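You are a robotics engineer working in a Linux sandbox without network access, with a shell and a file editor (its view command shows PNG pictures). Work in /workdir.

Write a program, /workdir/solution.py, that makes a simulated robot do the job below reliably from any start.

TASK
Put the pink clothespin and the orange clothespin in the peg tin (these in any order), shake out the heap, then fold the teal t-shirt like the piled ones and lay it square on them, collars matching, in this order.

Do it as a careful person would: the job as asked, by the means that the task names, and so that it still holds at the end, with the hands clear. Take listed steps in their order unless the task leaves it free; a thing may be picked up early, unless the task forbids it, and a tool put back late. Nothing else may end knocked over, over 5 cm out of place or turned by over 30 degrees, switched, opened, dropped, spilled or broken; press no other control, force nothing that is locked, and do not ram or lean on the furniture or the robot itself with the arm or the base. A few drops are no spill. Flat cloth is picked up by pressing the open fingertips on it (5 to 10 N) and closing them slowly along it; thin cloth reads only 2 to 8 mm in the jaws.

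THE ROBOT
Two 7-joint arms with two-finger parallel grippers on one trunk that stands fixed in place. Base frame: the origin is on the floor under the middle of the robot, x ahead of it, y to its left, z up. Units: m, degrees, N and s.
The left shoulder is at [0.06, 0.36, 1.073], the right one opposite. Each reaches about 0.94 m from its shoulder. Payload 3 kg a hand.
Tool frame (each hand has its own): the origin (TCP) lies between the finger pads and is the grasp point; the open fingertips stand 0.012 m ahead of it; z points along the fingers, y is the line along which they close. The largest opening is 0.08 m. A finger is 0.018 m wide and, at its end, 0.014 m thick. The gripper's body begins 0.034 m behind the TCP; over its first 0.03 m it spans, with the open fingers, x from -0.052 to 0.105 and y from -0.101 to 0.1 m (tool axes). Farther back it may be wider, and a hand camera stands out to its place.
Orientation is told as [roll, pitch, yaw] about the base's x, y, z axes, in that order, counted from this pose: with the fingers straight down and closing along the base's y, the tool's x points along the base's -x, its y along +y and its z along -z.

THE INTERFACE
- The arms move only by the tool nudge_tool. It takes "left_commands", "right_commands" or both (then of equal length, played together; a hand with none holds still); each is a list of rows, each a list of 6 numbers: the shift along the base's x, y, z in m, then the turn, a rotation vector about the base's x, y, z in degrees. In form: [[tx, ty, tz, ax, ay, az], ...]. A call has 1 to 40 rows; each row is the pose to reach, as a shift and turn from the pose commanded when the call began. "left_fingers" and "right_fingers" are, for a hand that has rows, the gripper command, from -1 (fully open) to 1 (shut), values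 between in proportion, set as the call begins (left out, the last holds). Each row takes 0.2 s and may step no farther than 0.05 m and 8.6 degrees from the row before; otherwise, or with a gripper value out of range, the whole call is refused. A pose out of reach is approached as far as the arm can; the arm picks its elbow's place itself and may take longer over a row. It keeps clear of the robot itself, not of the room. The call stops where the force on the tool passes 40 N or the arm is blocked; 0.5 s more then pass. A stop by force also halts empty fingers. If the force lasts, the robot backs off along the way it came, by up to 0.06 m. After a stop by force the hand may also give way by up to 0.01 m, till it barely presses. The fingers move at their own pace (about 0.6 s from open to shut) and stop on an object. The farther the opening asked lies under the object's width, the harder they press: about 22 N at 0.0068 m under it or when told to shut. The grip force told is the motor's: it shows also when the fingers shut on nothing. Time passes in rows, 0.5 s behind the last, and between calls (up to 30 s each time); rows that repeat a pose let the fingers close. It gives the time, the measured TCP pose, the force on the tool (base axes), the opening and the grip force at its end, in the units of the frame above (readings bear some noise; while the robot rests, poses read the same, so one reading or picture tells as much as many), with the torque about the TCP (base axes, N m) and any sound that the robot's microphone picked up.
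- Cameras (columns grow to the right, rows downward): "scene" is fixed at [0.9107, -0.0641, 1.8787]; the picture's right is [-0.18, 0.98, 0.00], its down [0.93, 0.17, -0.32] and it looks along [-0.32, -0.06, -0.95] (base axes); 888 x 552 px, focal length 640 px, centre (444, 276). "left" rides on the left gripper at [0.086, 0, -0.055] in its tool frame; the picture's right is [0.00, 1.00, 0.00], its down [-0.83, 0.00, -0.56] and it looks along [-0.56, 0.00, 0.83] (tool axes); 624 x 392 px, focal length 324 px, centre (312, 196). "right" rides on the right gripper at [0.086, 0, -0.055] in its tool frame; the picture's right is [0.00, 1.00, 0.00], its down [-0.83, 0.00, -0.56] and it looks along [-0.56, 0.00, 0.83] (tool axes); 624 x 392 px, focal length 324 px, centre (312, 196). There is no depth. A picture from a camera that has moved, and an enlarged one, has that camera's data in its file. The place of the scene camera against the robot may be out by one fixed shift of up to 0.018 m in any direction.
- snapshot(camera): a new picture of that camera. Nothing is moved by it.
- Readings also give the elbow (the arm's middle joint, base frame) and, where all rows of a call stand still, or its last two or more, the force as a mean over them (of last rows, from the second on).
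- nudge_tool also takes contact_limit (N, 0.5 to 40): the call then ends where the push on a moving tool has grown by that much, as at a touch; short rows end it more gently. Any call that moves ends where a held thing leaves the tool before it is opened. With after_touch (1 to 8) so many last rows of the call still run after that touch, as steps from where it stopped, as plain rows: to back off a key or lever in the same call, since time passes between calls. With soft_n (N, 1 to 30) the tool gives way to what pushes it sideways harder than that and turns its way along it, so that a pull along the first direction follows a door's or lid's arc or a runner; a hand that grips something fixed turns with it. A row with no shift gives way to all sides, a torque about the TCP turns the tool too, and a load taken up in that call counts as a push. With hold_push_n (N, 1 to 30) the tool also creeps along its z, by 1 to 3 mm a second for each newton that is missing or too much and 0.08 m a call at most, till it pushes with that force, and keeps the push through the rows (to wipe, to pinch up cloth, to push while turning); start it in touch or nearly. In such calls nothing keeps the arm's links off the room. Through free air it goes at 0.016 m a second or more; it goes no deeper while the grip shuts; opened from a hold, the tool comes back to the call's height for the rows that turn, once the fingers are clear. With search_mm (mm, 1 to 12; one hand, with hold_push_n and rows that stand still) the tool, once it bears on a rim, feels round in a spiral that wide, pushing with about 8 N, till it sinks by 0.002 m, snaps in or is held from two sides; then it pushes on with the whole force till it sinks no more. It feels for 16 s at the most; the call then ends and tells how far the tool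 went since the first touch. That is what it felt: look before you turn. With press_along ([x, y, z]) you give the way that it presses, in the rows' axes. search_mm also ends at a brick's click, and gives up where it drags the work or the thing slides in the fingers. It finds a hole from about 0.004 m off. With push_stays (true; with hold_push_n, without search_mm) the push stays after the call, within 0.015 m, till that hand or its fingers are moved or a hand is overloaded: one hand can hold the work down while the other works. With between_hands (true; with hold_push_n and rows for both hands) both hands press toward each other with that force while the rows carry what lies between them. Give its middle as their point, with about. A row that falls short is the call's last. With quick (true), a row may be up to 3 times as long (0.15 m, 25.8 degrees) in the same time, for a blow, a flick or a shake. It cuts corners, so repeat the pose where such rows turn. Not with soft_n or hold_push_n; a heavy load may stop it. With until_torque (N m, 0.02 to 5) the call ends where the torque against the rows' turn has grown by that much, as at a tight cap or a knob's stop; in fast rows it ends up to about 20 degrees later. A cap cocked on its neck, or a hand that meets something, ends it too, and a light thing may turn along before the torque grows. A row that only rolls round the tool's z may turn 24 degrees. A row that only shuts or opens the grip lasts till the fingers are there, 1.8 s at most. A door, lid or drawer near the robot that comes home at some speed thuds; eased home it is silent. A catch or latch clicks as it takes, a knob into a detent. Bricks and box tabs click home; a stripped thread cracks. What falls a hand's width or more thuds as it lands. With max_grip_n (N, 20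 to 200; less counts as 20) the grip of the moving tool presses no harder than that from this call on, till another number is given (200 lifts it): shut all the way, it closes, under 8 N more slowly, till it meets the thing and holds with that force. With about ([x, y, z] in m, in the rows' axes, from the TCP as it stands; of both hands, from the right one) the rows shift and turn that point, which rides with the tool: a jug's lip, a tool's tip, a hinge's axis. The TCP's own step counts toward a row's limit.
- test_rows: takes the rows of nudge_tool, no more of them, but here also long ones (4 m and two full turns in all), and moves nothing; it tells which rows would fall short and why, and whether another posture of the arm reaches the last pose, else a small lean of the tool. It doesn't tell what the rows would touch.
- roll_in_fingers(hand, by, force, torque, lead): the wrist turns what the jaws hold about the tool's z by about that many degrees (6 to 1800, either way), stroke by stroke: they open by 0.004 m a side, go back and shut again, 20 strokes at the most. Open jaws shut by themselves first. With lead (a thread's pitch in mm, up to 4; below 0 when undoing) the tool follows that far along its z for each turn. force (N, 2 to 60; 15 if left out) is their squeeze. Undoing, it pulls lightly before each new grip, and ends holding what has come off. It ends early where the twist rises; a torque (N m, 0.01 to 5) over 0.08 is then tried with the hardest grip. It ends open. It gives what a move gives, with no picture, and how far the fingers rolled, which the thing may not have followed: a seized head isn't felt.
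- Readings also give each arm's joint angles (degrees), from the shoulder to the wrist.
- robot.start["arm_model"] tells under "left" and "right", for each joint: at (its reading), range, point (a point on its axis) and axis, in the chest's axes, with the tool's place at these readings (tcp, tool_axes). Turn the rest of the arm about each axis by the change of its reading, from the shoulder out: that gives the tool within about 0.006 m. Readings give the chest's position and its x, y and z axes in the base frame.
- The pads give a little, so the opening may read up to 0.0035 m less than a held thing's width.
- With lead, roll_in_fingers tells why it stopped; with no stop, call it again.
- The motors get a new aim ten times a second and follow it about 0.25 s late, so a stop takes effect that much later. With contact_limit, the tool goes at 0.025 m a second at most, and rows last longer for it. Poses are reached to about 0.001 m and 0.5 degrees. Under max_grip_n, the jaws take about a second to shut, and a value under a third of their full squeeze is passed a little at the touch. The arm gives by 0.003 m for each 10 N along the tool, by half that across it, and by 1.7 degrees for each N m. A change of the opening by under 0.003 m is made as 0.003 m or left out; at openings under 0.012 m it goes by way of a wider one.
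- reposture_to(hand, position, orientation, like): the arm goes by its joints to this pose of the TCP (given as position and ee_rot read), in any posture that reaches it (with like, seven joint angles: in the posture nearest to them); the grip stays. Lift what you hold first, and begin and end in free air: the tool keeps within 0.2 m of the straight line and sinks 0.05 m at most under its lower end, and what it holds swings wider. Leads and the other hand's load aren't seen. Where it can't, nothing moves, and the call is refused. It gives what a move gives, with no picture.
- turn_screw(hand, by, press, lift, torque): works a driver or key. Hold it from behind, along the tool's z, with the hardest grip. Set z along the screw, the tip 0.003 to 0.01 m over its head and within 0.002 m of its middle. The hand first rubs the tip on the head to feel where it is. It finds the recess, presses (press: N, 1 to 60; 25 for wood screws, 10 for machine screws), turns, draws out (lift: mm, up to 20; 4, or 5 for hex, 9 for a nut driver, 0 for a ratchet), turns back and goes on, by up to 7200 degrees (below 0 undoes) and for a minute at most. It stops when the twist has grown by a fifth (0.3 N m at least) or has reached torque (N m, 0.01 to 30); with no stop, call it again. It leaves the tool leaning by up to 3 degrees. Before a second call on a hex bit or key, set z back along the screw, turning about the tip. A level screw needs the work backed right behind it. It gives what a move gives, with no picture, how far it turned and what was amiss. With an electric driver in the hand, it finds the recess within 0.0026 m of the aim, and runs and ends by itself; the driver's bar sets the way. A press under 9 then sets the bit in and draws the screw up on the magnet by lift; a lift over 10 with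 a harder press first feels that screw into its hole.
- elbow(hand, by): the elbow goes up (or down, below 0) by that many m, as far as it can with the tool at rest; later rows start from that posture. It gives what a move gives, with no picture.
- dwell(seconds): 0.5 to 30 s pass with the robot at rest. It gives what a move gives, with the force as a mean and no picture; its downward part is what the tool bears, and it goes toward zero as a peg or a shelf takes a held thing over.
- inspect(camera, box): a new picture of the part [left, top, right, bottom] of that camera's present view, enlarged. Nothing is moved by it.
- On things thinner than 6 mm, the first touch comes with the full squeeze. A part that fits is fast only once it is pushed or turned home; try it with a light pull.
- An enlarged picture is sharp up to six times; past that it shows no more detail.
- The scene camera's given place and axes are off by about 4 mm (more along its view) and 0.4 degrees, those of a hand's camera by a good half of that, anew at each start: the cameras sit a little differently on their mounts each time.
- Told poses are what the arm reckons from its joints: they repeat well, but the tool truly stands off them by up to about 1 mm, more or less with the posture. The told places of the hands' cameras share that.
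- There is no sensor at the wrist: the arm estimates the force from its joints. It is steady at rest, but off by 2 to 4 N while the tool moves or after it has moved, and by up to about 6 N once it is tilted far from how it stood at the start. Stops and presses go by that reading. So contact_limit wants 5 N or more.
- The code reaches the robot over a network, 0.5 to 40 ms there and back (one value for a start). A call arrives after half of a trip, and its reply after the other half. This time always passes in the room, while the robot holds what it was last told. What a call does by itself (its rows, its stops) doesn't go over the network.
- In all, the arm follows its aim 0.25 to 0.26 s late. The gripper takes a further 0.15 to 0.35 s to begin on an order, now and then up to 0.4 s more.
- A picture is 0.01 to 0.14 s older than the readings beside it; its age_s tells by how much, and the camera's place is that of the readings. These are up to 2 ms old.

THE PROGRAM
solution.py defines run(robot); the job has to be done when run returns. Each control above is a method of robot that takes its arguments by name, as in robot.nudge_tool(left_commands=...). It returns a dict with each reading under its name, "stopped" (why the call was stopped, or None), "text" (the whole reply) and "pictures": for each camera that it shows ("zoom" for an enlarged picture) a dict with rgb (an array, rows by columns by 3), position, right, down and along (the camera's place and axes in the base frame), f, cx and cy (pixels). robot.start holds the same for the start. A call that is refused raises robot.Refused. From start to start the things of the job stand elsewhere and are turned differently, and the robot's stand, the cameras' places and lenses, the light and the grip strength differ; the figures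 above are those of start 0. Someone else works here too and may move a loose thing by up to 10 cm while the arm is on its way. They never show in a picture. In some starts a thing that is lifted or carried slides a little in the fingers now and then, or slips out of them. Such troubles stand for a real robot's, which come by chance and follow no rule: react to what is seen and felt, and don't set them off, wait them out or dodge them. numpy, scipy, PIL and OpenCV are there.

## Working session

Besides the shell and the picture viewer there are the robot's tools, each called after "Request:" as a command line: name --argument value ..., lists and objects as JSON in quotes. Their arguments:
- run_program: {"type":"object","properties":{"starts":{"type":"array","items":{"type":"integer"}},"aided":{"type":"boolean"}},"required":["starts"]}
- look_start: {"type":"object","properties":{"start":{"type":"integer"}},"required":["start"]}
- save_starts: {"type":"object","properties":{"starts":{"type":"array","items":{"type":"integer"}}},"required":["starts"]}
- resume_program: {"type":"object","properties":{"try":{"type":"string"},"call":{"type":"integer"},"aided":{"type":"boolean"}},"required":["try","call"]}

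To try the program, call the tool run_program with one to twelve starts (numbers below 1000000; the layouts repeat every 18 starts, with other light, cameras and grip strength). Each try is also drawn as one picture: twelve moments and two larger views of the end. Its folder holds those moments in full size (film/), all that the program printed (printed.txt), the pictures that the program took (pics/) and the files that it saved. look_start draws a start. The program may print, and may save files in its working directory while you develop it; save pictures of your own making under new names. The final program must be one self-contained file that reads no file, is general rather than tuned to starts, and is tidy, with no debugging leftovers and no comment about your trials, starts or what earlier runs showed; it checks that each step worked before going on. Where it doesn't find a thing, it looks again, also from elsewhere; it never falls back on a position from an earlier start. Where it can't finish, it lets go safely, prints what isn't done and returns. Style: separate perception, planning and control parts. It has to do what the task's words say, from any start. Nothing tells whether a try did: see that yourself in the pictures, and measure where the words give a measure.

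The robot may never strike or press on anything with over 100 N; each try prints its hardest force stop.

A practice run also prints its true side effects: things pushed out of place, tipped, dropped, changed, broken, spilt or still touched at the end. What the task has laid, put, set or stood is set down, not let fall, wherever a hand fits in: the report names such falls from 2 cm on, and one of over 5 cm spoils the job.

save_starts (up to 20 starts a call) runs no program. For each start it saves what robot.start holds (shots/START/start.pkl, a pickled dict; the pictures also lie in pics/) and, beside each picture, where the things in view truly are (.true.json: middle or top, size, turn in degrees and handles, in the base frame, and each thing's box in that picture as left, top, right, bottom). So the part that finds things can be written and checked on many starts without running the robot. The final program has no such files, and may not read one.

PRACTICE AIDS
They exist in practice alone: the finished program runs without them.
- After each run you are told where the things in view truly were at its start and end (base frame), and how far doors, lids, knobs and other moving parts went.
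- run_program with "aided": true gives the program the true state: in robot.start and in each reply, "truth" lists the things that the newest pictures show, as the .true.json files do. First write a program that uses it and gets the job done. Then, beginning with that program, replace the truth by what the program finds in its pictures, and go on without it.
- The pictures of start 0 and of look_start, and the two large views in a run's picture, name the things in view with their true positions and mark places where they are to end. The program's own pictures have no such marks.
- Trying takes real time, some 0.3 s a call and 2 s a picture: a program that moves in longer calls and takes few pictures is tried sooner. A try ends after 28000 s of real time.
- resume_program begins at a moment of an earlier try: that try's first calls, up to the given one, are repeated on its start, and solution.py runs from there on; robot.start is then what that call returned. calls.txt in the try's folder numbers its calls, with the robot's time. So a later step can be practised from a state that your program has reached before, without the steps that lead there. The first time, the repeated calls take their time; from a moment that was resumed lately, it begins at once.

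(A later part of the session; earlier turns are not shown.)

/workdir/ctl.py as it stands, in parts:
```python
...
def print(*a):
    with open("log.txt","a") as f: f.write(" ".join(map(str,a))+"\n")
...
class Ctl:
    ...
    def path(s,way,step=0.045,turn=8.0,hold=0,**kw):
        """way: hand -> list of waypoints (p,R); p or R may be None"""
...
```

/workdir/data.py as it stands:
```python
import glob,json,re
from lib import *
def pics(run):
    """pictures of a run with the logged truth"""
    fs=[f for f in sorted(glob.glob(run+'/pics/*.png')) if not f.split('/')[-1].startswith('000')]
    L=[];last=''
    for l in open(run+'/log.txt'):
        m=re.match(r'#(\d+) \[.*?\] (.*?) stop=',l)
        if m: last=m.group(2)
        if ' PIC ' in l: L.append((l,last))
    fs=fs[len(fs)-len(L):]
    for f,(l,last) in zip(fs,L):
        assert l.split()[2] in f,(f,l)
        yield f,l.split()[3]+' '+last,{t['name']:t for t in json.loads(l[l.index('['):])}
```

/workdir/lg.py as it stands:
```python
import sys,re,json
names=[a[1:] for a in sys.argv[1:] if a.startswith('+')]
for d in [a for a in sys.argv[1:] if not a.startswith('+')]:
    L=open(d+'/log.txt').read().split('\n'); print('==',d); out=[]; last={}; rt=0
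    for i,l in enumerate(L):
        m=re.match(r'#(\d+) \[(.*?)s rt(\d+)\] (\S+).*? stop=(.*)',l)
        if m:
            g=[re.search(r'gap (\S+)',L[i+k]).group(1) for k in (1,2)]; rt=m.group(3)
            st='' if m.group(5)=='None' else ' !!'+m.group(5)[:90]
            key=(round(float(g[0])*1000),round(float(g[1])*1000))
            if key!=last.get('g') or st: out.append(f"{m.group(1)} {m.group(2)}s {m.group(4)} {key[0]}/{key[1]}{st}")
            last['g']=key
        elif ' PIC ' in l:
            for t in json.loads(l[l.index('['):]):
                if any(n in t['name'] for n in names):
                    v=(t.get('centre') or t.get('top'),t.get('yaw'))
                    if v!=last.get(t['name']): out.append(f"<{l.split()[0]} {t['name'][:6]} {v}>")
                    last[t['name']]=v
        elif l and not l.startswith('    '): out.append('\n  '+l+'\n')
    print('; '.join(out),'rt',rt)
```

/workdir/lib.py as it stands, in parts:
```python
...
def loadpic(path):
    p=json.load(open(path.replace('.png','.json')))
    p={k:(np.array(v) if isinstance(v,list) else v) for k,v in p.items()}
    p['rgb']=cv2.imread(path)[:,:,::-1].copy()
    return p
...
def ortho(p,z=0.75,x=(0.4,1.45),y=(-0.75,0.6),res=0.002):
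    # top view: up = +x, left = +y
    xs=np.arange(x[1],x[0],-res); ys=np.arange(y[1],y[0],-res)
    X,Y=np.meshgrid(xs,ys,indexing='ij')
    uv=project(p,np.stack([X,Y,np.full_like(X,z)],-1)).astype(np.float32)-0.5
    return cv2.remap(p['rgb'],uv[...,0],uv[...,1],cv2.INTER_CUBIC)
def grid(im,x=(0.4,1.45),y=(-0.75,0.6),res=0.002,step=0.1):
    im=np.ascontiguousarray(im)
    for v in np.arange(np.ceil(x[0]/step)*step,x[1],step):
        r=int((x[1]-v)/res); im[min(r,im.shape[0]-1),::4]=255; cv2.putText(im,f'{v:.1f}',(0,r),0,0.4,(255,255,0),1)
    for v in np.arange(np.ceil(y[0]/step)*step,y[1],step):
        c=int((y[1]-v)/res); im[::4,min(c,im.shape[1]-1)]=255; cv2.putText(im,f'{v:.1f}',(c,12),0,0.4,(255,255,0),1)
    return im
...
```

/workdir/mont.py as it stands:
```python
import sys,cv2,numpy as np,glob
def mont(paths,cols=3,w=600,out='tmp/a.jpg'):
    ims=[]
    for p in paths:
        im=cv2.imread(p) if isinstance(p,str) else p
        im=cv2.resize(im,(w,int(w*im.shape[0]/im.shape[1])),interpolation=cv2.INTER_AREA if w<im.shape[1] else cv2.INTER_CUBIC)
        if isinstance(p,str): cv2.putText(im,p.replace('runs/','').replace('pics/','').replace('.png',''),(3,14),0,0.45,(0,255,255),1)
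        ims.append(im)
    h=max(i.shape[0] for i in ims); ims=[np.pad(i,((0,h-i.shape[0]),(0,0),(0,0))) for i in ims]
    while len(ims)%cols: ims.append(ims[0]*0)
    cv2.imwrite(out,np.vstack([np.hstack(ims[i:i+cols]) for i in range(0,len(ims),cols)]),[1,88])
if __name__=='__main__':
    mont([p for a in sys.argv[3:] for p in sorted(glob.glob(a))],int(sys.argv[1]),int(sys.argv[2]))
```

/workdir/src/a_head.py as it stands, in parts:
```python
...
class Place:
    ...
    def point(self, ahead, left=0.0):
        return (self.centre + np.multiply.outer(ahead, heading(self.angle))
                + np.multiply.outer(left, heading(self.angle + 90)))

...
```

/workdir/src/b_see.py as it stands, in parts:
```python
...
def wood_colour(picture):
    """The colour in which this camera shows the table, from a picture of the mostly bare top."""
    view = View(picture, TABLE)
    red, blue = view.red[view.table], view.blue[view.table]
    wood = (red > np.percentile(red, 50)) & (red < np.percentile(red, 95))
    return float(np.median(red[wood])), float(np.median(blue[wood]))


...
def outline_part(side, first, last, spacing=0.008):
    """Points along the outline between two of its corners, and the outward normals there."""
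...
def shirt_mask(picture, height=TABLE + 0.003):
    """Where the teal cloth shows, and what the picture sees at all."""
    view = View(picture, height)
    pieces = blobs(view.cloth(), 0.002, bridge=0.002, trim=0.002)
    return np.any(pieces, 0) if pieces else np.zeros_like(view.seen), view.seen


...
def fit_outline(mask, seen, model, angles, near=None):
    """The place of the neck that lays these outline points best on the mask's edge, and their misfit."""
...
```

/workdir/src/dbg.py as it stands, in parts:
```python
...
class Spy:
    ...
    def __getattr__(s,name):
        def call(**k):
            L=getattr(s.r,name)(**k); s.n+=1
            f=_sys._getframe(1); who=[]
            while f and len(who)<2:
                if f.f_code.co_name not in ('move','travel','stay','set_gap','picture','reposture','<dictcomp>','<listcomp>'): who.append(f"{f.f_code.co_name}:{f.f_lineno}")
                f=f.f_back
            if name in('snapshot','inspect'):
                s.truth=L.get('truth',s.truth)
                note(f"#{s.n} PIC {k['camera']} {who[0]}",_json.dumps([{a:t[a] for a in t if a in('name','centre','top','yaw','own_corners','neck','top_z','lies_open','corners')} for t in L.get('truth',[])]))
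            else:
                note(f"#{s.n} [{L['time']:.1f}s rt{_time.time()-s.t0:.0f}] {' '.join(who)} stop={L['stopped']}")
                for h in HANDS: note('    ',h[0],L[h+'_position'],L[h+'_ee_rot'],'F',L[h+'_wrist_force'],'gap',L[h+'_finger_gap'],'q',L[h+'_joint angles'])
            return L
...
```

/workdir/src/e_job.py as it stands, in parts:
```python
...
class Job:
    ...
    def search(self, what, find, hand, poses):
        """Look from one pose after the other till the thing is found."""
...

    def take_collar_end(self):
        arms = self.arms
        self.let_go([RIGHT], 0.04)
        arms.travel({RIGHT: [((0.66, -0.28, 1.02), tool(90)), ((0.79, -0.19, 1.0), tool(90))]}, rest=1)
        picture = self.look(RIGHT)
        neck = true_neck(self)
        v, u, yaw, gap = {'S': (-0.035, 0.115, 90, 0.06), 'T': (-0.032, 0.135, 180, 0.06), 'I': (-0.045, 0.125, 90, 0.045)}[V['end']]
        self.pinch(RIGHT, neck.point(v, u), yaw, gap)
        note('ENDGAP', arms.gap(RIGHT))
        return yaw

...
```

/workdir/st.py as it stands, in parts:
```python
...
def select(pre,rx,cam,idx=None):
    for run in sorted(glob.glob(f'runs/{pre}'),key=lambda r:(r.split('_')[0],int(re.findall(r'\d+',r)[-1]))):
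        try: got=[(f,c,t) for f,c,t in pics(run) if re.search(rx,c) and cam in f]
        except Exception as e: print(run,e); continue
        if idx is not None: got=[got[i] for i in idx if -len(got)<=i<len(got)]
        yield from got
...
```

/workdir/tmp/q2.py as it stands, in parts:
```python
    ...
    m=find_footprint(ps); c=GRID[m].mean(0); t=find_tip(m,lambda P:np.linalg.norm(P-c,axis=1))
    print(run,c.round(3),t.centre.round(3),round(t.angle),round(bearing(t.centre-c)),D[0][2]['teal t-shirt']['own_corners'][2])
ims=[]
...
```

View /workdir/tmp/b.jpg

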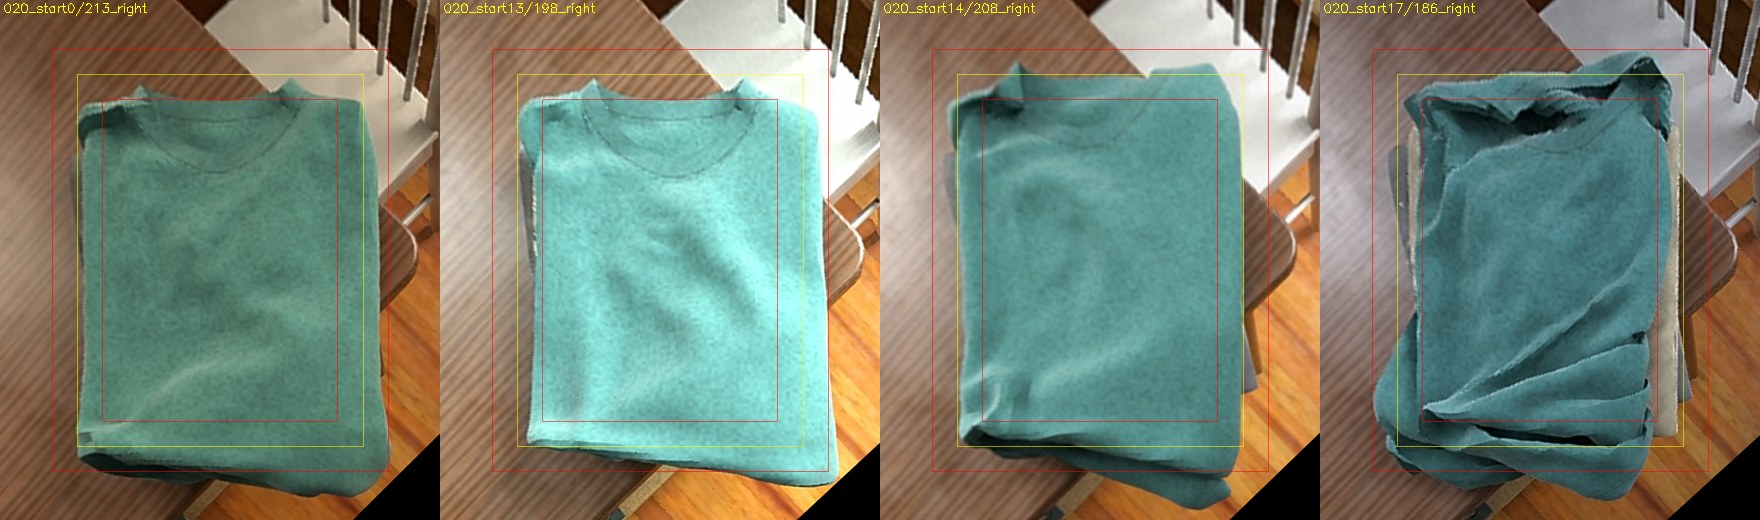

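```bash
cd /workdir && python - <<'E'
import sys
from st import *
ims=[]
for f,c,t in select('020_*','take_collar_end','right',[0]):
    s=t['teal t-shirt']; print(f,s['own_corners'],s['neck'])
    X=(0.62,0.95);Y=(-0.2,0.16);r=0.0008
    im=grid(ortho(loadpic(f),0.756,X,Y,r),X,Y,r)[:,:,::-1].copy()
    def px(p): return int((Y[1]-p[1])/r),int((X[1]-p[0])/r)
    for i,k in enumerate(s['own_corners']): cv2.circle(im,px(k),4,(0,0,255) if i<2 else (255,0,0),-1)
    n=np.array(s['neck']); cv2.circle(im,px(n),4,(0,255,255),-1); cv2.circle(im,px(n+[-0.035,0.115,0]),4,(255,255,255),1)
    cv2.putText(im,f[5:-4],(30,im.shape[0]-8),0,0.42,(0,255,255),1); ims.append(im)
mont(ims,4,ims[0].shape[1])
E
grep -A3 -E "take_collar_end" runs/020_start13/log.txt | cut -c1-170 | grep -v "PIC\|--" | awk '/^#/{printf "\n%s %s %s ", $1,$2,$4} /^ +r/{sub(/ q .*/,""); gsub(/ +/," "); printf "%s", $0}'; python lg.py runs/020_start13 | grep -o "rt.*"; grep -o "^#[0-9]* \[[^]]*\] [a-z_]*:[0-9]* [a-z_]*" runs/020_start13/log.txt | awk '{k=$5; if($5=="run")k=$4; sub(/:.*/,"",k); if(k!=l && k!~/pinch|press|pick|search|put_|lay_pin|pass/)printf "%s %s %s %s; ",$1,$2,$3,k; l=k}'
```

```text
runs/020_start0/pics/199_right.png [[0.726, 0.067, 0.756], [0.697, -0.235, 0.752], [0.733, -0.275, 0.761], [0.693, 0.104, 0.751]] [0.834, -0.131, 0.752]
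runs/020_start2/pics/155_right.png [[0.759, 0.035, 0.752], [0.73, -0.346, 0.791], [0.727, -0.411, 0.804], [0.767, 0.08, 0.776]] [0.829, -0.122, 0.752]
runs/020_start4/pics/186_right.png [[0.714, 0.059, 0.76], [0.728, -0.316, 0.795], [0.745, -0.243, 0.754], [0.706, 0.091, 0.751]] [0.865, -0.118, 0.758]
runs/020_start5/pics/171_right.png [[0.758, 0.048, 0.752], [0.734, -0.33, 0.795], [0.759, -0.406, 0.79], [0.758, -0.001, 0.763]] [0.836, -0.135, 0.754]
runs/020_start13/pics/184_right.png [[0.71, 0.082, 0.752], [0.725, -0.257, 0.752], [0.777, -0.315, 0.756], [0.682, 0.111, 0.751]] [0.831, -0.132, 0.752]
runs/020_start14/pics/194_right.png [[0.747, 0.019, 0.753], [0.723, -0.324, 0.796], [0.772, -0.405, 0.79], [0.674, 0.077, 0.751]] [0.839, -0.184, 0.753]
runs/020_start17/pics/172_right.png [[0.745, -0.002, 0.768], [0.731, -0.344, 0.791], [0.759, -0.358, 0.79], [0.766, 0.04, 0.751]] [0.844, -0.149, 0.752]

#152 [245.0s let_go:763  r [0.484, -0.285, 0.8159] [-11.8, -2.3, 87.2] F [1.3, 0.1, -1.6] gap 0.0397
#153 [246.1s let_go:764  r [0.4834, -0.2852, 0.9161] [-11.7, -2.4, 87.2] F [1.5, -0.2, -1.9] gap 0.0397
#154 [248.6s take_collar_end:890  r [0.7895, -0.1898, 1.0] [0.1, -0.1, 90.0] F [0.5, 0.8, -0.5] gap 0.0397
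#156 [250.5s pinch:753  r [0.7959, -0.0265, 0.7813] [0.0, -18.0, 90.0] F [2.9, 0.9, -0.8] gap 0.0598
#157 [252.4s press:515 
#158 [258.0s pinch:756  r [0.7958, -0.0203, 0.7666] [0.1, -17.8, 90.1] F [-1.5, -0.8, 7.9] gap 0.0049rt13
rt 2878
#1 [1.3s rt2] locate_heap; #8 [6.3s rt11] locate_pin; #24 [25.9s rt49] locate_pin; #44 [48.9s rt158] locate_pin; #60 [69.0s rt200] locate_pin; #80 [93.8s rt246] bring_pile; #86 [105.4s rt272] bring_pile; #92 [117.5s rt298] locate_heap; #95 [119.9s rt303] take_lobe; #98 [129.3s rt444] take_lobe; #101 [138.5s rt581] take_tail; #105 [145.6s rt643] take_tail; #106 [149.7s rt696] lay_diagonal; #111 [161.8s rt879] take_shoulder; #115 [172.3s rt1098] take_shoulder; #116 [175.5s rt1171] shake_out; #123 [187.1s rt1390] fold_in_half; #133 [210.4s rt1566] fold_in_half; #136 [219.1s rt1728] fold_in_half; #150 [242.4s rt2183] fold_in_half; #152 [245.0s rt2228] take_collar_end; #158 [258.0s rt2449] take_collar_end; #159 [260.8s rt2516] lay_on_pile; #170 [279.4s rt2782] slide_pile; #174 [287.0s rt2878] look_from; 
```

View /workdir/tmp/a.jpg

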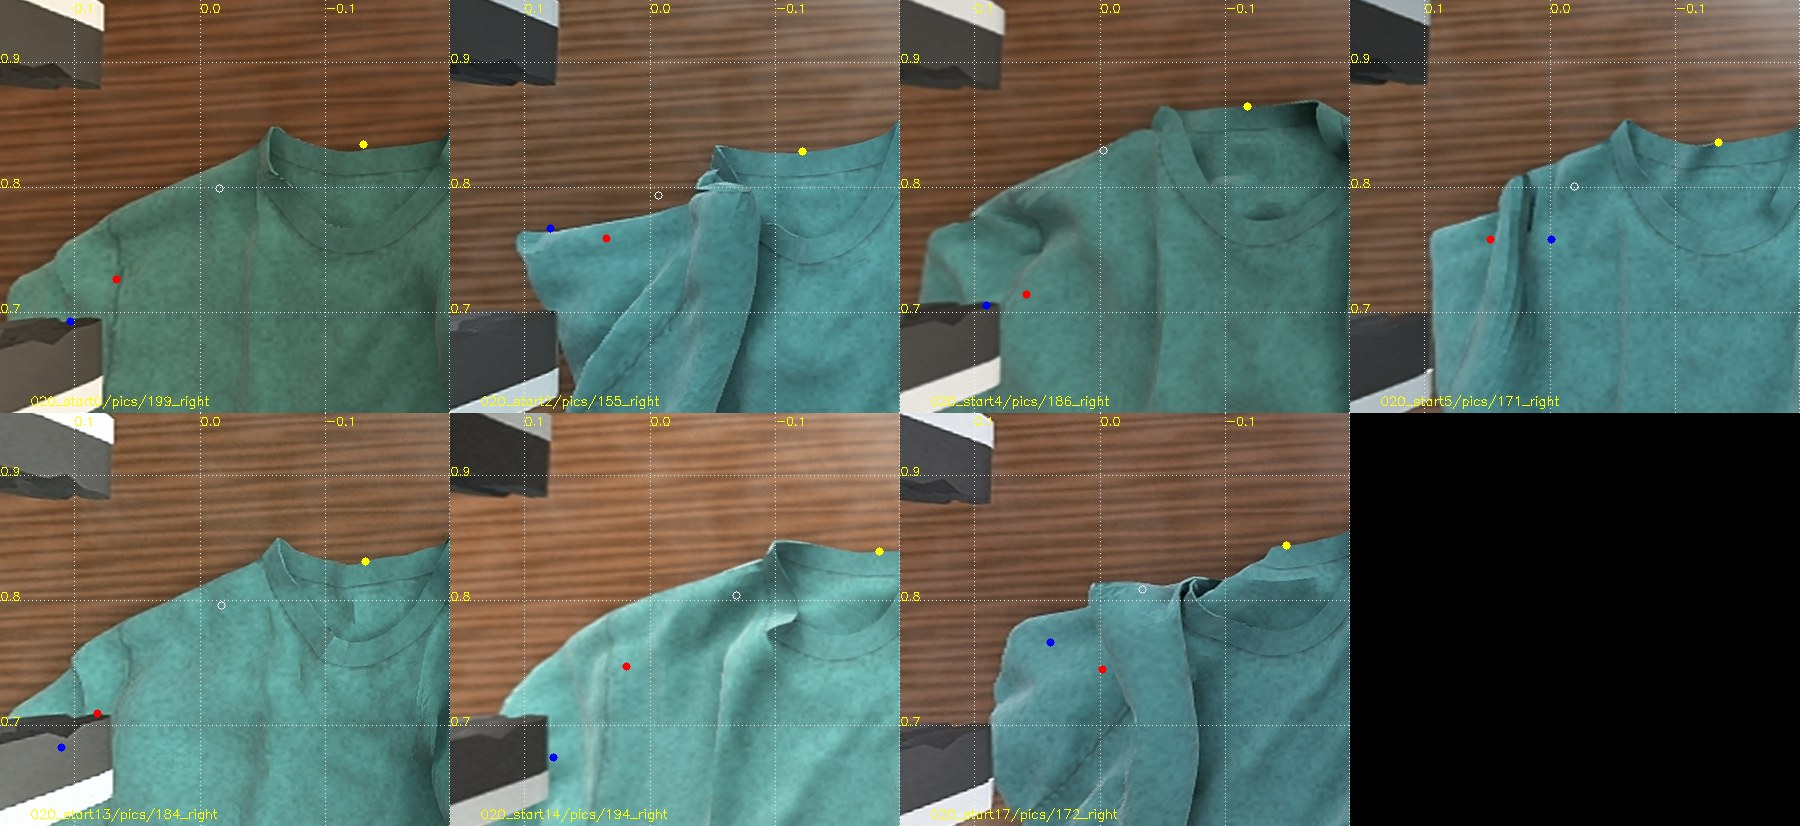

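```bash
cd /workdir && python - <<'E'
from st import *
np.set_printoptions(precision=3,suppress=True,linewidth=200)
for n in (13,14,0):
  print('==',n)
  for f,c,t in select(f'020_start{n}','shake_out|fold_in_half|take_collar|lay_on',''):
    s=t.get('teal t-shirt')
    if not s: continue
    K=np.array(s['own_corners']); N=np.array(s['neck'])
    print(f[-13:-4],c.split()[-2][:16],'H',K[0],K[1],'S',K[2],K[3],'N',N,'len %.3f'%np.linalg.norm(K[:2].mean(0)-N),'w %.3f'%np.linalg.norm(K[0]-K[1]),s['lies_open'],s['top_z'])
E
grep -A2 -E "fold_in_half" runs/020_start13/log.txt | grep -v "PIC\|--" | awk '/^#/{printf "\n%s %s %s ", $1,$2,$4} /^ +[lr] /{sub(/ q .*/,""); sub(/F \[.*\] gap/,""); gsub(/ +/," "); printf "%s", $0}'
```

```text
== 13
146_scene shake_out:828 H [ 0.743 -0.512  0.946] [ 0.969 -0.482  0.761] S [ 0.939 -0.011  0.751] [0.724 0.042 0.839] N [0.799 0.118 0.752] len 0.626 w 0.294 0.49 0.965
148_scene shake_out:831 H [ 0.568 -0.513  0.809] [ 0.97  -0.484  0.761] S [ 0.939 -0.011  0.751] [0.626 0.024 0.751] N [0.786 0.145 0.752] len 0.645 w 0.406 0.79 0.828
/152_left look_from:583 H [ 0.545 -0.457  0.791] [ 0.969 -0.483  0.762] S [ 0.939 -0.011  0.751] [0.626 0.027 0.751] N [0.788 0.147 0.752] len 0.618 w 0.426 0.8 0.814
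153_right look_from:583 H [ 0.545 -0.457  0.791] [ 0.969 -0.483  0.762] S [ 0.939 -0.011  0.751] [0.626 0.027 0.751] N [0.788 0.147 0.752] len 0.618 w 0.426 0.8 0.814
165_scene pinch:756 H [ 0.545 -0.457  0.791] [ 0.963 -0.478  0.764] S [ 0.938 -0.012  0.751] [0.628 0.016 0.751] N [0.788 0.149 0.752] len 0.618 w 0.419 0.79 0.814
169_scene fold_in_half:869 H [0.886 0.065 0.857] [ 0.917 -0.265  0.875] S [ 0.911 -0.319  0.843] [0.911 0.113 0.896] N [ 0.915 -0.143  0.782] len 0.095 w 0.332 0.11 1.166
171_scene fold_in_half:872 H [0.827 0.072 0.752] [ 0.814 -0.273  0.752] S [ 0.859 -0.33   0.751] [0.81  0.103 0.751] N [ 0.893 -0.14   0.756] len 0.083 w 0.345 0.45 0.817
/175_left look_from:583 H [0.827 0.072 0.752] [ 0.813 -0.273  0.752] S [ 0.859 -0.33   0.751] [0.809 0.104 0.751] N [ 0.893 -0.14   0.756] len 0.083 w 0.345 0.46 0.817
184_right take_collar_end: H [0.71  0.082 0.752] [ 0.725 -0.257  0.752] S [ 0.777 -0.315  0.756] [0.682 0.111 0.751] N [ 0.831 -0.132  0.752] len 0.122 w 0.339 0.46 0.817
190_scene lay_on_pile:904 H [ 0.539 -0.074  0.872] [ 0.61  -0.131  0.752] S [ 0.706 -0.209  0.751] [ 0.759 -0.108  0.968] N [ 0.814 -0.239  1.068] len 0.376 w 0.151 0.16 1.186
192_scene lay_on_pile:910 H [ 0.483 -0.433  0.804] [ 0.606 -0.378  0.806] S [ 0.704 -0.435  0.795] [ 0.614 -0.586  0.871] N [ 0.651 -0.685  0.979] len 0.346 w 0.135 0.2 1.094
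198_right look_from:583 H [ 0.504 -0.408  0.798] [ 0.611 -0.377  0.799] S [ 0.706 -0.434  0.79 ] [ 0.674 -0.518  0.799] N [ 0.789 -0.562  0.791] len 0.287 w 0.111 0.33 0.841
199_scene look_from:583 H [ 0.504 -0.408  0.798] [ 0.611 -0.377  0.799] S [ 0.706 -0.434  0.79 ] [ 0.674 -0.518  0.799] N [ 0.789 -0.562  0.791] len 0.287 w 0.111 0.33 0.841
== 14
155_scene shake_out:828 H [ 0.739 -0.509  0.973] [ 1.005 -0.506  0.764] S [ 0.956 -0.007  0.754] [0.717 0.033 0.847] N [0.839 0.128 0.752] len 0.647 w 0.338 0.54 0.976
157_scene shake_out:831 H [ 0.564 -0.509  0.836] [ 0.958 -0.517  0.764] S [ 0.956 -0.007  0.755] [0.624 0.014 0.751] N [0.812 0.133 0.752] len 0.650 w 0.401 0.79 0.839
/161_left look_from:583 H [ 0.548 -0.508  0.8  ] [ 0.958 -0.517  0.764] S [ 0.956 -0.007  0.755] [ 0.621 -0.016  0.751] N [0.797 0.124 0.752] len 0.639 w 0.412 0.78 0.817
162_right look_from:583 H [ 0.548 -0.508  0.8  ] [ 0.958 -0.517  0.764] S [ 0.956 -0.007  0.755] [ 0.621 -0.016  0.751] N [0.797 0.124 0.752] len 0.639 w 0.412 0.78 0.817
171_scene fold_in_half:854 H [ 0.544 -0.507  0.794] [ 0.947 -0.493  0.761] S [ 0.927 -0.018  0.752] [ 0.579 -0.045  0.751] N [0.74  0.087 0.755] len 0.587 w 0.405 0.74 0.817
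175_scene pinch:756 H [ 0.544 -0.507  0.794] [ 0.949 -0.486  0.761] S [ 0.927 -0.018  0.752] [ 0.579 -0.045  0.751] N [0.74  0.087 0.755] len 0.584 w 0.407 0.74 0.817
179_scene fold_in_half:869 H [0.899 0.028 0.851] [ 0.914 -0.346  0.893] S [ 0.921 -0.401  0.862] [0.892 0.076 0.907] N [ 0.92  -0.171  0.79 ] len 0.084 w 0.377 0.11 1.16
181_scene fold_in_half:872 H [0.849 0.017 0.752] [ 0.797 -0.33   0.77 ] S [ 0.85  -0.402  0.769] [0.781 0.077 0.751] N [ 0.906 -0.19   0.76 ] len 0.090 w 0.351 0.49 0.819
/185_left look_from:583 H [0.845 0.014 0.752] [ 0.797 -0.33   0.77 ] S [ 0.85  -0.402  0.769] [0.775 0.076 0.751] N [ 0.907 -0.192  0.761] len 0.092 w 0.348 0.49 0.818
194_right take_collar_end: H [0.747 0.019 0.753] [ 0.723 -0.324  0.796] S [ 0.772 -0.405  0.79 ] [0.674 0.077 0.751] N [ 0.839 -0.184  0.753] len 0.111 w 0.347 0.49 0.819
200_scene lay_on_pile:904 H [ 0.627 -0.227  0.994] [ 0.689 -0.314  0.82 ] S [ 0.778 -0.464  0.814] [ 0.816 -0.347  1.095] N [ 0.851 -0.507  1.183] len 0.412 w 0.204 0.14 1.304
202_scene lay_on_pile:910 H [ 0.467 -0.363  0.803] [ 0.653 -0.336  0.804] S [ 0.775 -0.473  0.792] [ 0.607 -0.565  0.873] N [ 0.668 -0.696  0.983] len 0.405 w 0.188 0.27 1.092
208_right look_from:583 H [ 0.46  -0.358  0.748] [ 0.655 -0.328  0.792] S [ 0.774 -0.472  0.79 ] [ 0.675 -0.477  0.807] N [ 0.807 -0.573  0.79 ] len 0.340 w 0.202 0.33 0.832
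209_scene look_from:583 H [ 0.46  -0.358  0.748] [ 0.655 -0.328  0.792] S [ 0.774 -0.472  0.79 ] [ 0.675 -0.477  0.807] N [ 0.807 -0.573  0.79 ] len 0.340 w 0.202 0.33 0.832
== 0
159_scene shake_out:828 H [ 0.739 -0.504  0.948] [ 0.878 -0.462  0.774] S [ 1.009 -0.035  0.751] [0.711 0.043 0.842] N [0.798 0.13  0.752] len 0.623 w 0.227 0.43 0.964
161_scene shake_out:831 H [ 0.564 -0.503  0.815] [ 0.877 -0.462  0.774] S [ 1.009 -0.035  0.751] [0.597 0.026 0.751] N [0.799 0.134 0.752] len 0.623 w 0.318 0.71 0.83
/165_left look_from:583 H [ 0.551 -0.462  0.796] [ 0.877 -0.462  0.773] S [ 1.009 -0.035  0.751] [0.597 0.028 0.751] N [0.799 0.135 0.752] len 0.604 w 0.327 0.72 0.821
166_right look_from:583 H [ 0.551 -0.462  0.796] [ 0.877 -0.462  0.773] S [ 1.009 -0.035  0.751] [0.597 0.028 0.751] N [0.799 0.135 0.752] len 0.604 w 0.327 0.72 0.821
179_scene pinch:756 H [ 0.551 -0.461  0.797] [ 0.881 -0.461  0.772] S [ 1.009 -0.037  0.751] [0.595 0.016 0.751] N [0.798 0.133 0.752] len 0.601 w 0.331 0.72 0.82
183_scene fold_in_half:869 H [0.873 0.063 0.866] [ 0.886 -0.25   0.872] S [ 0.881 -0.305  0.844] [0.901 0.113 0.905] N [ 0.901 -0.139  0.79 ] len 0.094 w 0.313 0.11 1.165
185_scene fold_in_half:872 H [0.837 0.06  0.756] [ 0.797 -0.253  0.752] S [ 0.792 -0.315  0.751] [0.81  0.099 0.751] N [ 0.919 -0.15   0.752] len 0.115 w 0.316 0.45 0.818
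/189_left look_from:583 H [0.837 0.059 0.755] [ 0.796 -0.253  0.752] S [ 0.791 -0.315  0.751] [0.81  0.099 0.751] N [ 0.921 -0.15   0.752] len 0.117 w 0.315 0.45 0.818
199_right take_collar_end: H [0.726 0.067 0.756] [ 0.697 -0.235  0.752] S [ 0.733 -0.275  0.761] [0.693 0.104 0.751] N [ 0.834 -0.131  0.752] len 0.131 w 0.303 0.43 0.826
205_scene lay_on_pile:904 H [ 0.533 -0.086  0.899] [ 0.612 -0.159  0.783] S [ 0.719 -0.251  0.774] [ 0.762 -0.143  0.994] N [ 0.84  -0.251  1.122] len 0.409 w 0.158 0.15 1.22
207_scene lay_on_pile:910 H [ 0.486 -0.386  0.795] [ 0.6   -0.39   0.814] S [ 0.716 -0.465  0.79 ] [ 0.61  -0.573  0.86 ] N [ 0.655 -0.691  0.997] len 0.376 w 0.116 0.2 1.093
213_right look_from:583 H [ 0.467 -0.375  0.726] [ 0.604 -0.359  0.802] S [ 0.717 -0.464  0.79 ] [ 0.658 -0.524  0.801] N [ 0.793 -0.566  0.791] len 0.327 w 0.157 0.34 0.834
214_scene look_from:583 H [ 0.467 -0.375  0.726] [ 0.604 -0.359  0.802] S [ 0.717 -0.464  0.79 ] [ 0.658 -0.524  0.801] N [ 0.793 -0.566  0.791] len 0.327 w 0.157 0.34 0.834

#123 [187.1s let_go:763  l [0.5651, 0.0961, 0.7763] [13.7, -6.8, -90.8] 0.0355 r [0.5653, -0.4977, 0.815] [-14.6, 4.3, 89.4] 0.0349
#124 [188.9s let_go:764  l [0.5665, 0.0968, 0.8781] [13.7, -6.8, -90.8] 0.0355 r [0.5654, -0.4987, 0.9147] [-14.6, 4.4, 89.4] 0.0349
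#125 [191.5s look_from:583  l [0.5011, -0.0198, 1.271] [0.2, 0.0, 0.2] 0.0355 r [0.4601, -0.4208, 1.2701] [0.1, 0.3, 0.1] 0.0349
#128 [194.6s fold_in_half:848  l [0.4999, 0.1001, 0.95] [-0.2, -17.9, -15.1] 0.0355 r [0.46, -0.4207, 1.27] [0.1, 0.3, 0.1] 0.0349
#129 [198.5s fold_in_half:849  l [0.4999, 0.0999, 0.9501] [-0.2, -17.8, -15.1] 0.0355 r [0.8699, -0.2276, 0.8896] [0.1, 20.0, 174.9] 0.0349
#130 [200.8s fold_in_half:850  l [0.5419, -0.0885, 0.8603] [0.1, -17.9, -15.2] 0.0355 r [0.8696, -0.2276, 0.89] [0.1, 20.0, 174.8] 0.0349
#131 [203.0s pinch:753  l [0.5501, -0.1864, 0.7786] [0.0, -24.0, -24.8] 0.0445 r [0.8696, -0.2277, 0.89] [0.1, 20.0, 174.8] 0.0349
#133 [210.4s pinch:756  l [0.5585, -0.1898, 0.7665] [0.2, -24.2, -24.9] 0.0038 r [0.8696, -0.2279, 0.8899] [0.1, 20.0, 174.8] 0.0349
#134 [211.7s pinch:753  l [0.5584, -0.1896, 0.7666] [0.2, -24.2, -24.9] 0.0037 r [0.8834, -0.2197, 0.7803] [0.0, 20.9, 172.1] 0.0449
#136 [219.1s pinch:756  l [0.5584, -0.1896, 0.7666] [0.2, -24.3, -25.0] 0.0037 r [0.8921, -0.2194, 0.767] [-0.2, 21.4, 172.3] 0.004
#138 [223.2s fold_in_half:867  l [0.6962, 0.0584, 1.1845] [16.9, -6.3, -96.0] 0.0035 r [0.783, -0.2679, 1.1835] [-11.8, 0.4, 101.8] 0.0038
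#139 [224.5s stretch:770  l [0.6906, 0.0754, 1.1852] [16.9, -6.1, -95.9] 0.0035 r [0.7873, -0.2853, 1.1829] [-11.7, 0.4, 101.9] 0.0038
#140 [226.6s fold_in_half:869  l [0.9139, 0.0766, 1.1544] [59.8, 1.7, -109.2] 0.0034 r [0.9146, -0.2852, 1.1606] [-39.6, -5.3, 88.8] 0.0038
#142 [230.5s fold_in_half:872  l [0.5842, 0.0762, 0.7712] [18.1, -2.4, -110.7] 0.0035 r [0.5843, -0.285, 0.8153] [-11.8, -2.0, 87.3] 0.0038
#144 [233.2s let_go:763  l [0.5841, 0.0758, 0.7726] [18.1, -2.4, -110.7] 0.0354 r [0.5844, -0.285, 0.8154] [-11.8, -2.0, 87.2] 0.0038
#145 [234.3s let_go:764  l [0.5826, 0.0767, 0.8673] [17.7, -2.3, -110.6] 0.0354 r [0.5846, -0.285, 0.8153] [-11.8, -2.0, 87.2] 0.0038
#146 [236.0s look_from:583  l [0.5286, -0.0192, 1.1152] [-0.1, -0.2, 0.0] 0.0354 r [0.5843, -0.285, 0.8155] [-11.8, -2.0, 87.2] 0.0038
#148 [239.2s pinch:753  l [0.5848, -0.0344, 0.777] [-0.1, 0.2, -89.8] 0.0454 r [0.5842, -0.2849, 0.8155] [-11.8, -2.0, 87.2] 0.0038
#150 [242.4s pinch:756  l [0.5861, -0.035, 0.7665] [0.2, -0.1, -90.2] 0.0037 r [0.5843, -0.285, 0.8155] [-11.8, -2.0, 87.2] 0.0038
#151 [243.7s fold_in_half:884  l [0.4841, -0.0333, 0.774] [0.0, 0.0, -90.1] 0.0037 r [0.4838, -0.2854, 0.8158] [-12.0, -2.0, 87.2] 0.0037
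```

```bash
cd /workdir && grep -c draw_pin runs/020_start*/log.txt | tr '\n' ' '; cat > sol.py <<'E'
"""the solution's parts as a module, for offline tests"""
import numpy as np
exec(compile(''.join(open('/workdir/src/'+f).read() for f in ('a_head.py','b_see.py','c_plan.py')),'parts','exec'))
from lib import loadpic
from data import pics
import functools,glob as _g
@functools.lru_cache(None)
def _wood(run,cam):
    f=[f for f in sorted(_g.glob(f'{run}/pics/*_{cam}.png')) if '/000_' not in f or cam=='scene'][0]
    return wood_colour(_prep(f))
def _prep(f):
    p=loadpic(f)
    if 'scene' not in f: p['last_row']=p['cy']+p['f']*((0.009-0.086)*-0.83+(0.012+0.055)*-0.56)/((0.009-0.086)*-0.56+(0.012+0.055)*0.83)
    return p
def pic(f):
    p=_prep(f); p['wood']=_wood(f.split('/pics')[0],f.split('_')[-1][:-4]); return p
E
cat > tmp/t1.py <<'E'
import sys; sys.path.insert(0,'/workdir')
from st import select,mont,ortho,grid
from sol import *
np.set_printoptions(precision=3,suppress=True,linewidth=200)
ims=[]
X=(0.5,1.1);Y=(-0.58,0.25);r=0.0018
for f,c,t in select('020_*','look_from.*fold_in_half','left',[0]):
    p=pic(f); mask,seen=shirt_mask(p); s=t['teal t-shirt']
    im=grid(ortho(p,0.753,X,Y,r),X,Y,r)[:,:,::-1].copy()
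    def px(p): return int((Y[1]-p[1])/r),int((X[1]-p[0])/r)
    for last,col in((2,(0,0,255)),(4,(0,255,255))):
        model=np.vstack([outline_part(-1,0,last),outline_part(1,0,last)])
        neck,mis=fit_outline(mask,seen,model,np.arange(66,116,6.0))
        print(f[5:-4],last,neck.centre,'%.1f %.4f'%(neck.angle,mis),neck.centre-s['neck'][:2])
        for q in neck.point(*model[:,:2].T): cv2.circle(im,px(q),1,col,-1)
    cv2.line(im,px(neck.point(-0.347,0.228)),px(neck.point(-0.347,-0.228)),(0,255,255),1)
    cv2.line(im,px(neck.point(-0.675,0.228)),px(neck.point(-0.675,-0.228)),(0,255,255),1)
    ims.append(im)
mont(ims,4,ims[0].shape[1])
E
python tmp/t1.py
```

```text
runs/020_start0/log.txt:5 runs/020_start1/log.txt:0 runs/020_start13/log.txt:0 runs/020_start14/log.txt:0 runs/020_start17/log.txt:0 runs/020_start2/log.txt:0 runs/020_start3/log.txt:0 runs/020_start4/log.txt:0 runs/020_start5/log.txt:0 runs/020_start7/log.txt:0 runs/020_start8/log.txt:0 runs/020_start9/log.txt:0 020_start0/pics/165_left 2 [0.796 0.128] 85.9 0.0016 [-0.003 -0.007]
020_start0/pics/165_left 4 [0.799 0.129] 85.0 0.0049 [-0.    -0.006]
020_start2/pics/132_left 2 [0.693 0.15 ] 84.4 0.0007 [-0.001  0.001]
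020_start2/pics/132_left 4 [0.698 0.151] 88.6 0.0052 [0.004 0.002]
020_start4/pics/146_left 2 [0.788 0.127] 89.2 0.0018 [-0.003 -0.008]
020_start4/pics/146_left 4 [0.783 0.125] 87.2 0.0052 [-0.008 -0.01 ]
020_start5/pics/147_left 2 [0.708 0.154] 84.8 0.0008 [-0.002 -0.001]
020_start5/pics/147_left 4 [0.708 0.155] 85.9 0.0043 [-0.002 -0.   ]
020_start13/pics/152_left 2 [0.786 0.148] 85.6 0.0017 [-0.002  0.001]
020_start13/pics/152_left 4 [0.788 0.152] 86.4 0.0067 [-0.     0.005]
020_start14/pics/161_left 2 [0.795 0.119] 91.3 0.0007 [-0.002 -0.005]
020_start14/pics/161_left 4 [0.8   0.122] 89.8 0.0027 [ 0.003 -0.002]
020_start17/pics/147_left 2 [0.709 0.138] 83.8 0.0007 [-0.007 -0.008]
020_start17/pics/147_left 4 [0.711 0.14 ] 85.6 0.0053 [-0.005 -0.006]
```

View /workdir/tmp/a.jpg

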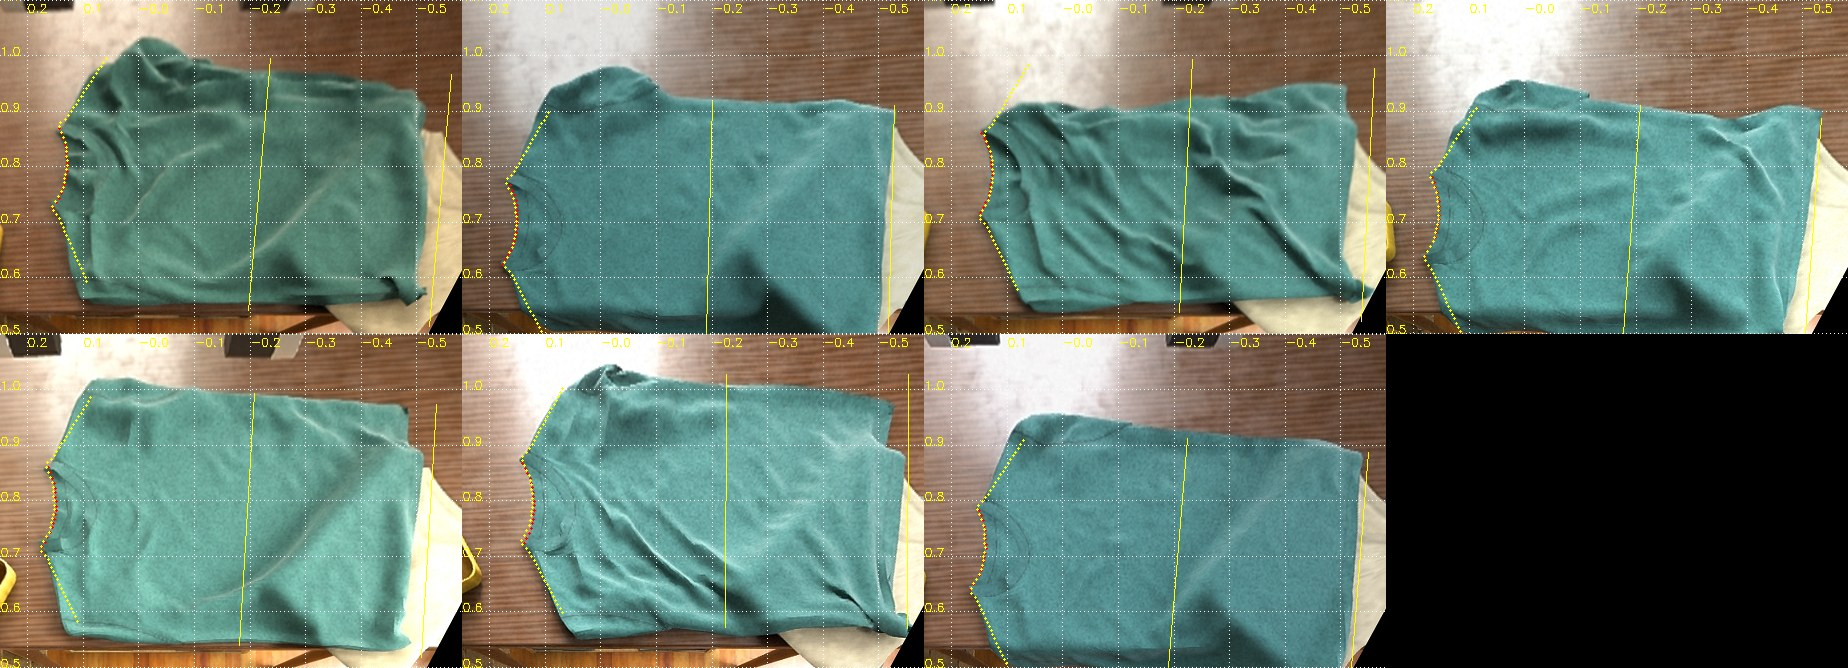

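```bash
cd /workdir && cat > tmp/t2.py <<'E'
import sys; sys.path.insert(0,'/workdir')
from st import select,mont,ortho,grid
from sol import *
np.set_printoptions(precision=3,suppress=True,linewidth=200)
ims=[]
X=(0.42,1.02);Y=(-0.58,0.22);r=0.0014
for f,c,t in select('020_start[25]','look_from.*fold_in_half','right',[0]):
    p=pic(f); s=t['teal t-shirt']; print(s)
    im=grid(ortho(p,0.792,X,Y,r),X,Y,r)[:,:,::-1].copy()
    def px(p): return int((Y[1]-p[1])/r),int((X[1]-p[0])/r)
    for i,k in enumerate(s['own_corners']): cv2.circle(im,px(k),3,(0,0,255) if i<2 else (255,0,0),-1)
    ims.append(im)
for f,c,t in select('020_start17','look_from.*fold_in_half','right',[0]):
    p=pic(f); s=t['teal t-shirt']; print(s)
    im=grid(ortho(p,0.792,X,Y,r),X,Y,r)[:,:,::-1].copy()
    for i,k in enumerate(s['own_corners']): cv2.circle(im,px(k),3,(0,0,255) if i<2 else (255,0,0),-1)
    ims.append(im)
mont(ims,3,ims[0].shape[1])
E
python tmp/t2.py; python - <<'E'
import re,glob,json,numpy as np
out=[]
for f in glob.glob('/workdir/runs/0*/log.txt')+glob.glob('/workdir/runs/0*/printed.txt'):
    for l in open(f):
        m=re.search(r'own_corners["\']: (\[\[.*?\]\]).*?neck["\']: (\[.*?\])',l)
        if m:
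            K=np.array(json.loads(m.group(1)));N=np.array(json.loads(m.group(2)))
            out.append((np.linalg.norm(K[:2].mean(0)-N),np.linalg.norm(K[0]-K[1]),np.linalg.norm(K[0]-N),np.linalg.norm(K[1]-N),K[:2,2].max(),f[14:26]))
out=sorted(set(out),reverse=True)
print(len(out)); 
for o in [o for o in out if o[1]>0.4][:8]: print(np.round(o[:5],3),o[5])
print(np.sort([max(o[2:4]) for o in out])[-10:], np.sort([o[1] for o in out])[-5:])
E
```

```text
{'name': 'teal t-shirt', 'centre': [0.691, -0.144, 0.754], 'corners': [[0.536, 0.14, 0.75], [0.447, -0.469, 0.784], [0.886, -0.491, 0.772], [0.918, 0.081, 0.765]], 'top_z': 0.815, 'own_corners': [[0.447, -0.469, 0.784], [0.886, -0.491, 0.772], [0.906, -0.011, 0.751], [0.543, 0.033, 0.755]], 'lies_open': 0.77, 'neck': [0.694, 0.149, 0.752]}
{'name': 'teal t-shirt', 'centre': [0.686, -0.138, 0.757], 'corners': [[0.538, 0.149, 0.751], [0.459, -0.461, 0.803], [0.862, -0.497, 0.786], [0.92, 0.077, 0.768]], 'top_z': 0.832, 'own_corners': [[0.479, -0.471, 0.789], [0.861, -0.492, 0.799], [0.883, -0.011, 0.751], [0.56, 0.057, 0.754]], 'lies_open': 0.74, 'neck': [0.71, 0.155, 0.752]}
{'name': 'teal t-shirt', 'centre': [0.697, -0.146, 0.755], 'corners': [[0.535, 0.133, 0.747], [0.465, -0.474, 0.804], [0.881, -0.5, 0.755], [0.939, 0.075, 0.761]], 'top_z': 0.819, 'own_corners': [[0.484, -0.477, 0.786], [0.882, -0.498, 0.769], [0.875, -0.02, 0.751], [0.547, 0.041, 0.756]], 'lies_open': 0.78, 'neck': [0.716, 0.146, 0.752]}
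152
[0.65  0.401 0.693 0.666 0.836] 020_start14/
[0.649 0.406 0.691 0.668 0.813] 020_start2/l
[0.645 0.406 0.696 0.655 0.809] 020_start13/
[0.639 0.412 0.681 0.661 0.8  ] 020_start14/
[0.63  0.44  0.666 0.668 0.784] 020_start2/l
[0.622 0.406 0.653 0.656 0.788] 020_start17/
[0.618 0.426 0.652 0.656 0.791] 020_start13/
[0.618 0.419 0.654 0.651 0.791] 020_start13/
[0.68162306 0.68188195 0.68398977 0.68850635 0.6904093  0.69144125
 0.69334263 0.69436014 0.69471289 0.69551204] [0.41383692 0.41939719 0.42578516 0.43971468 0.44953643]
```

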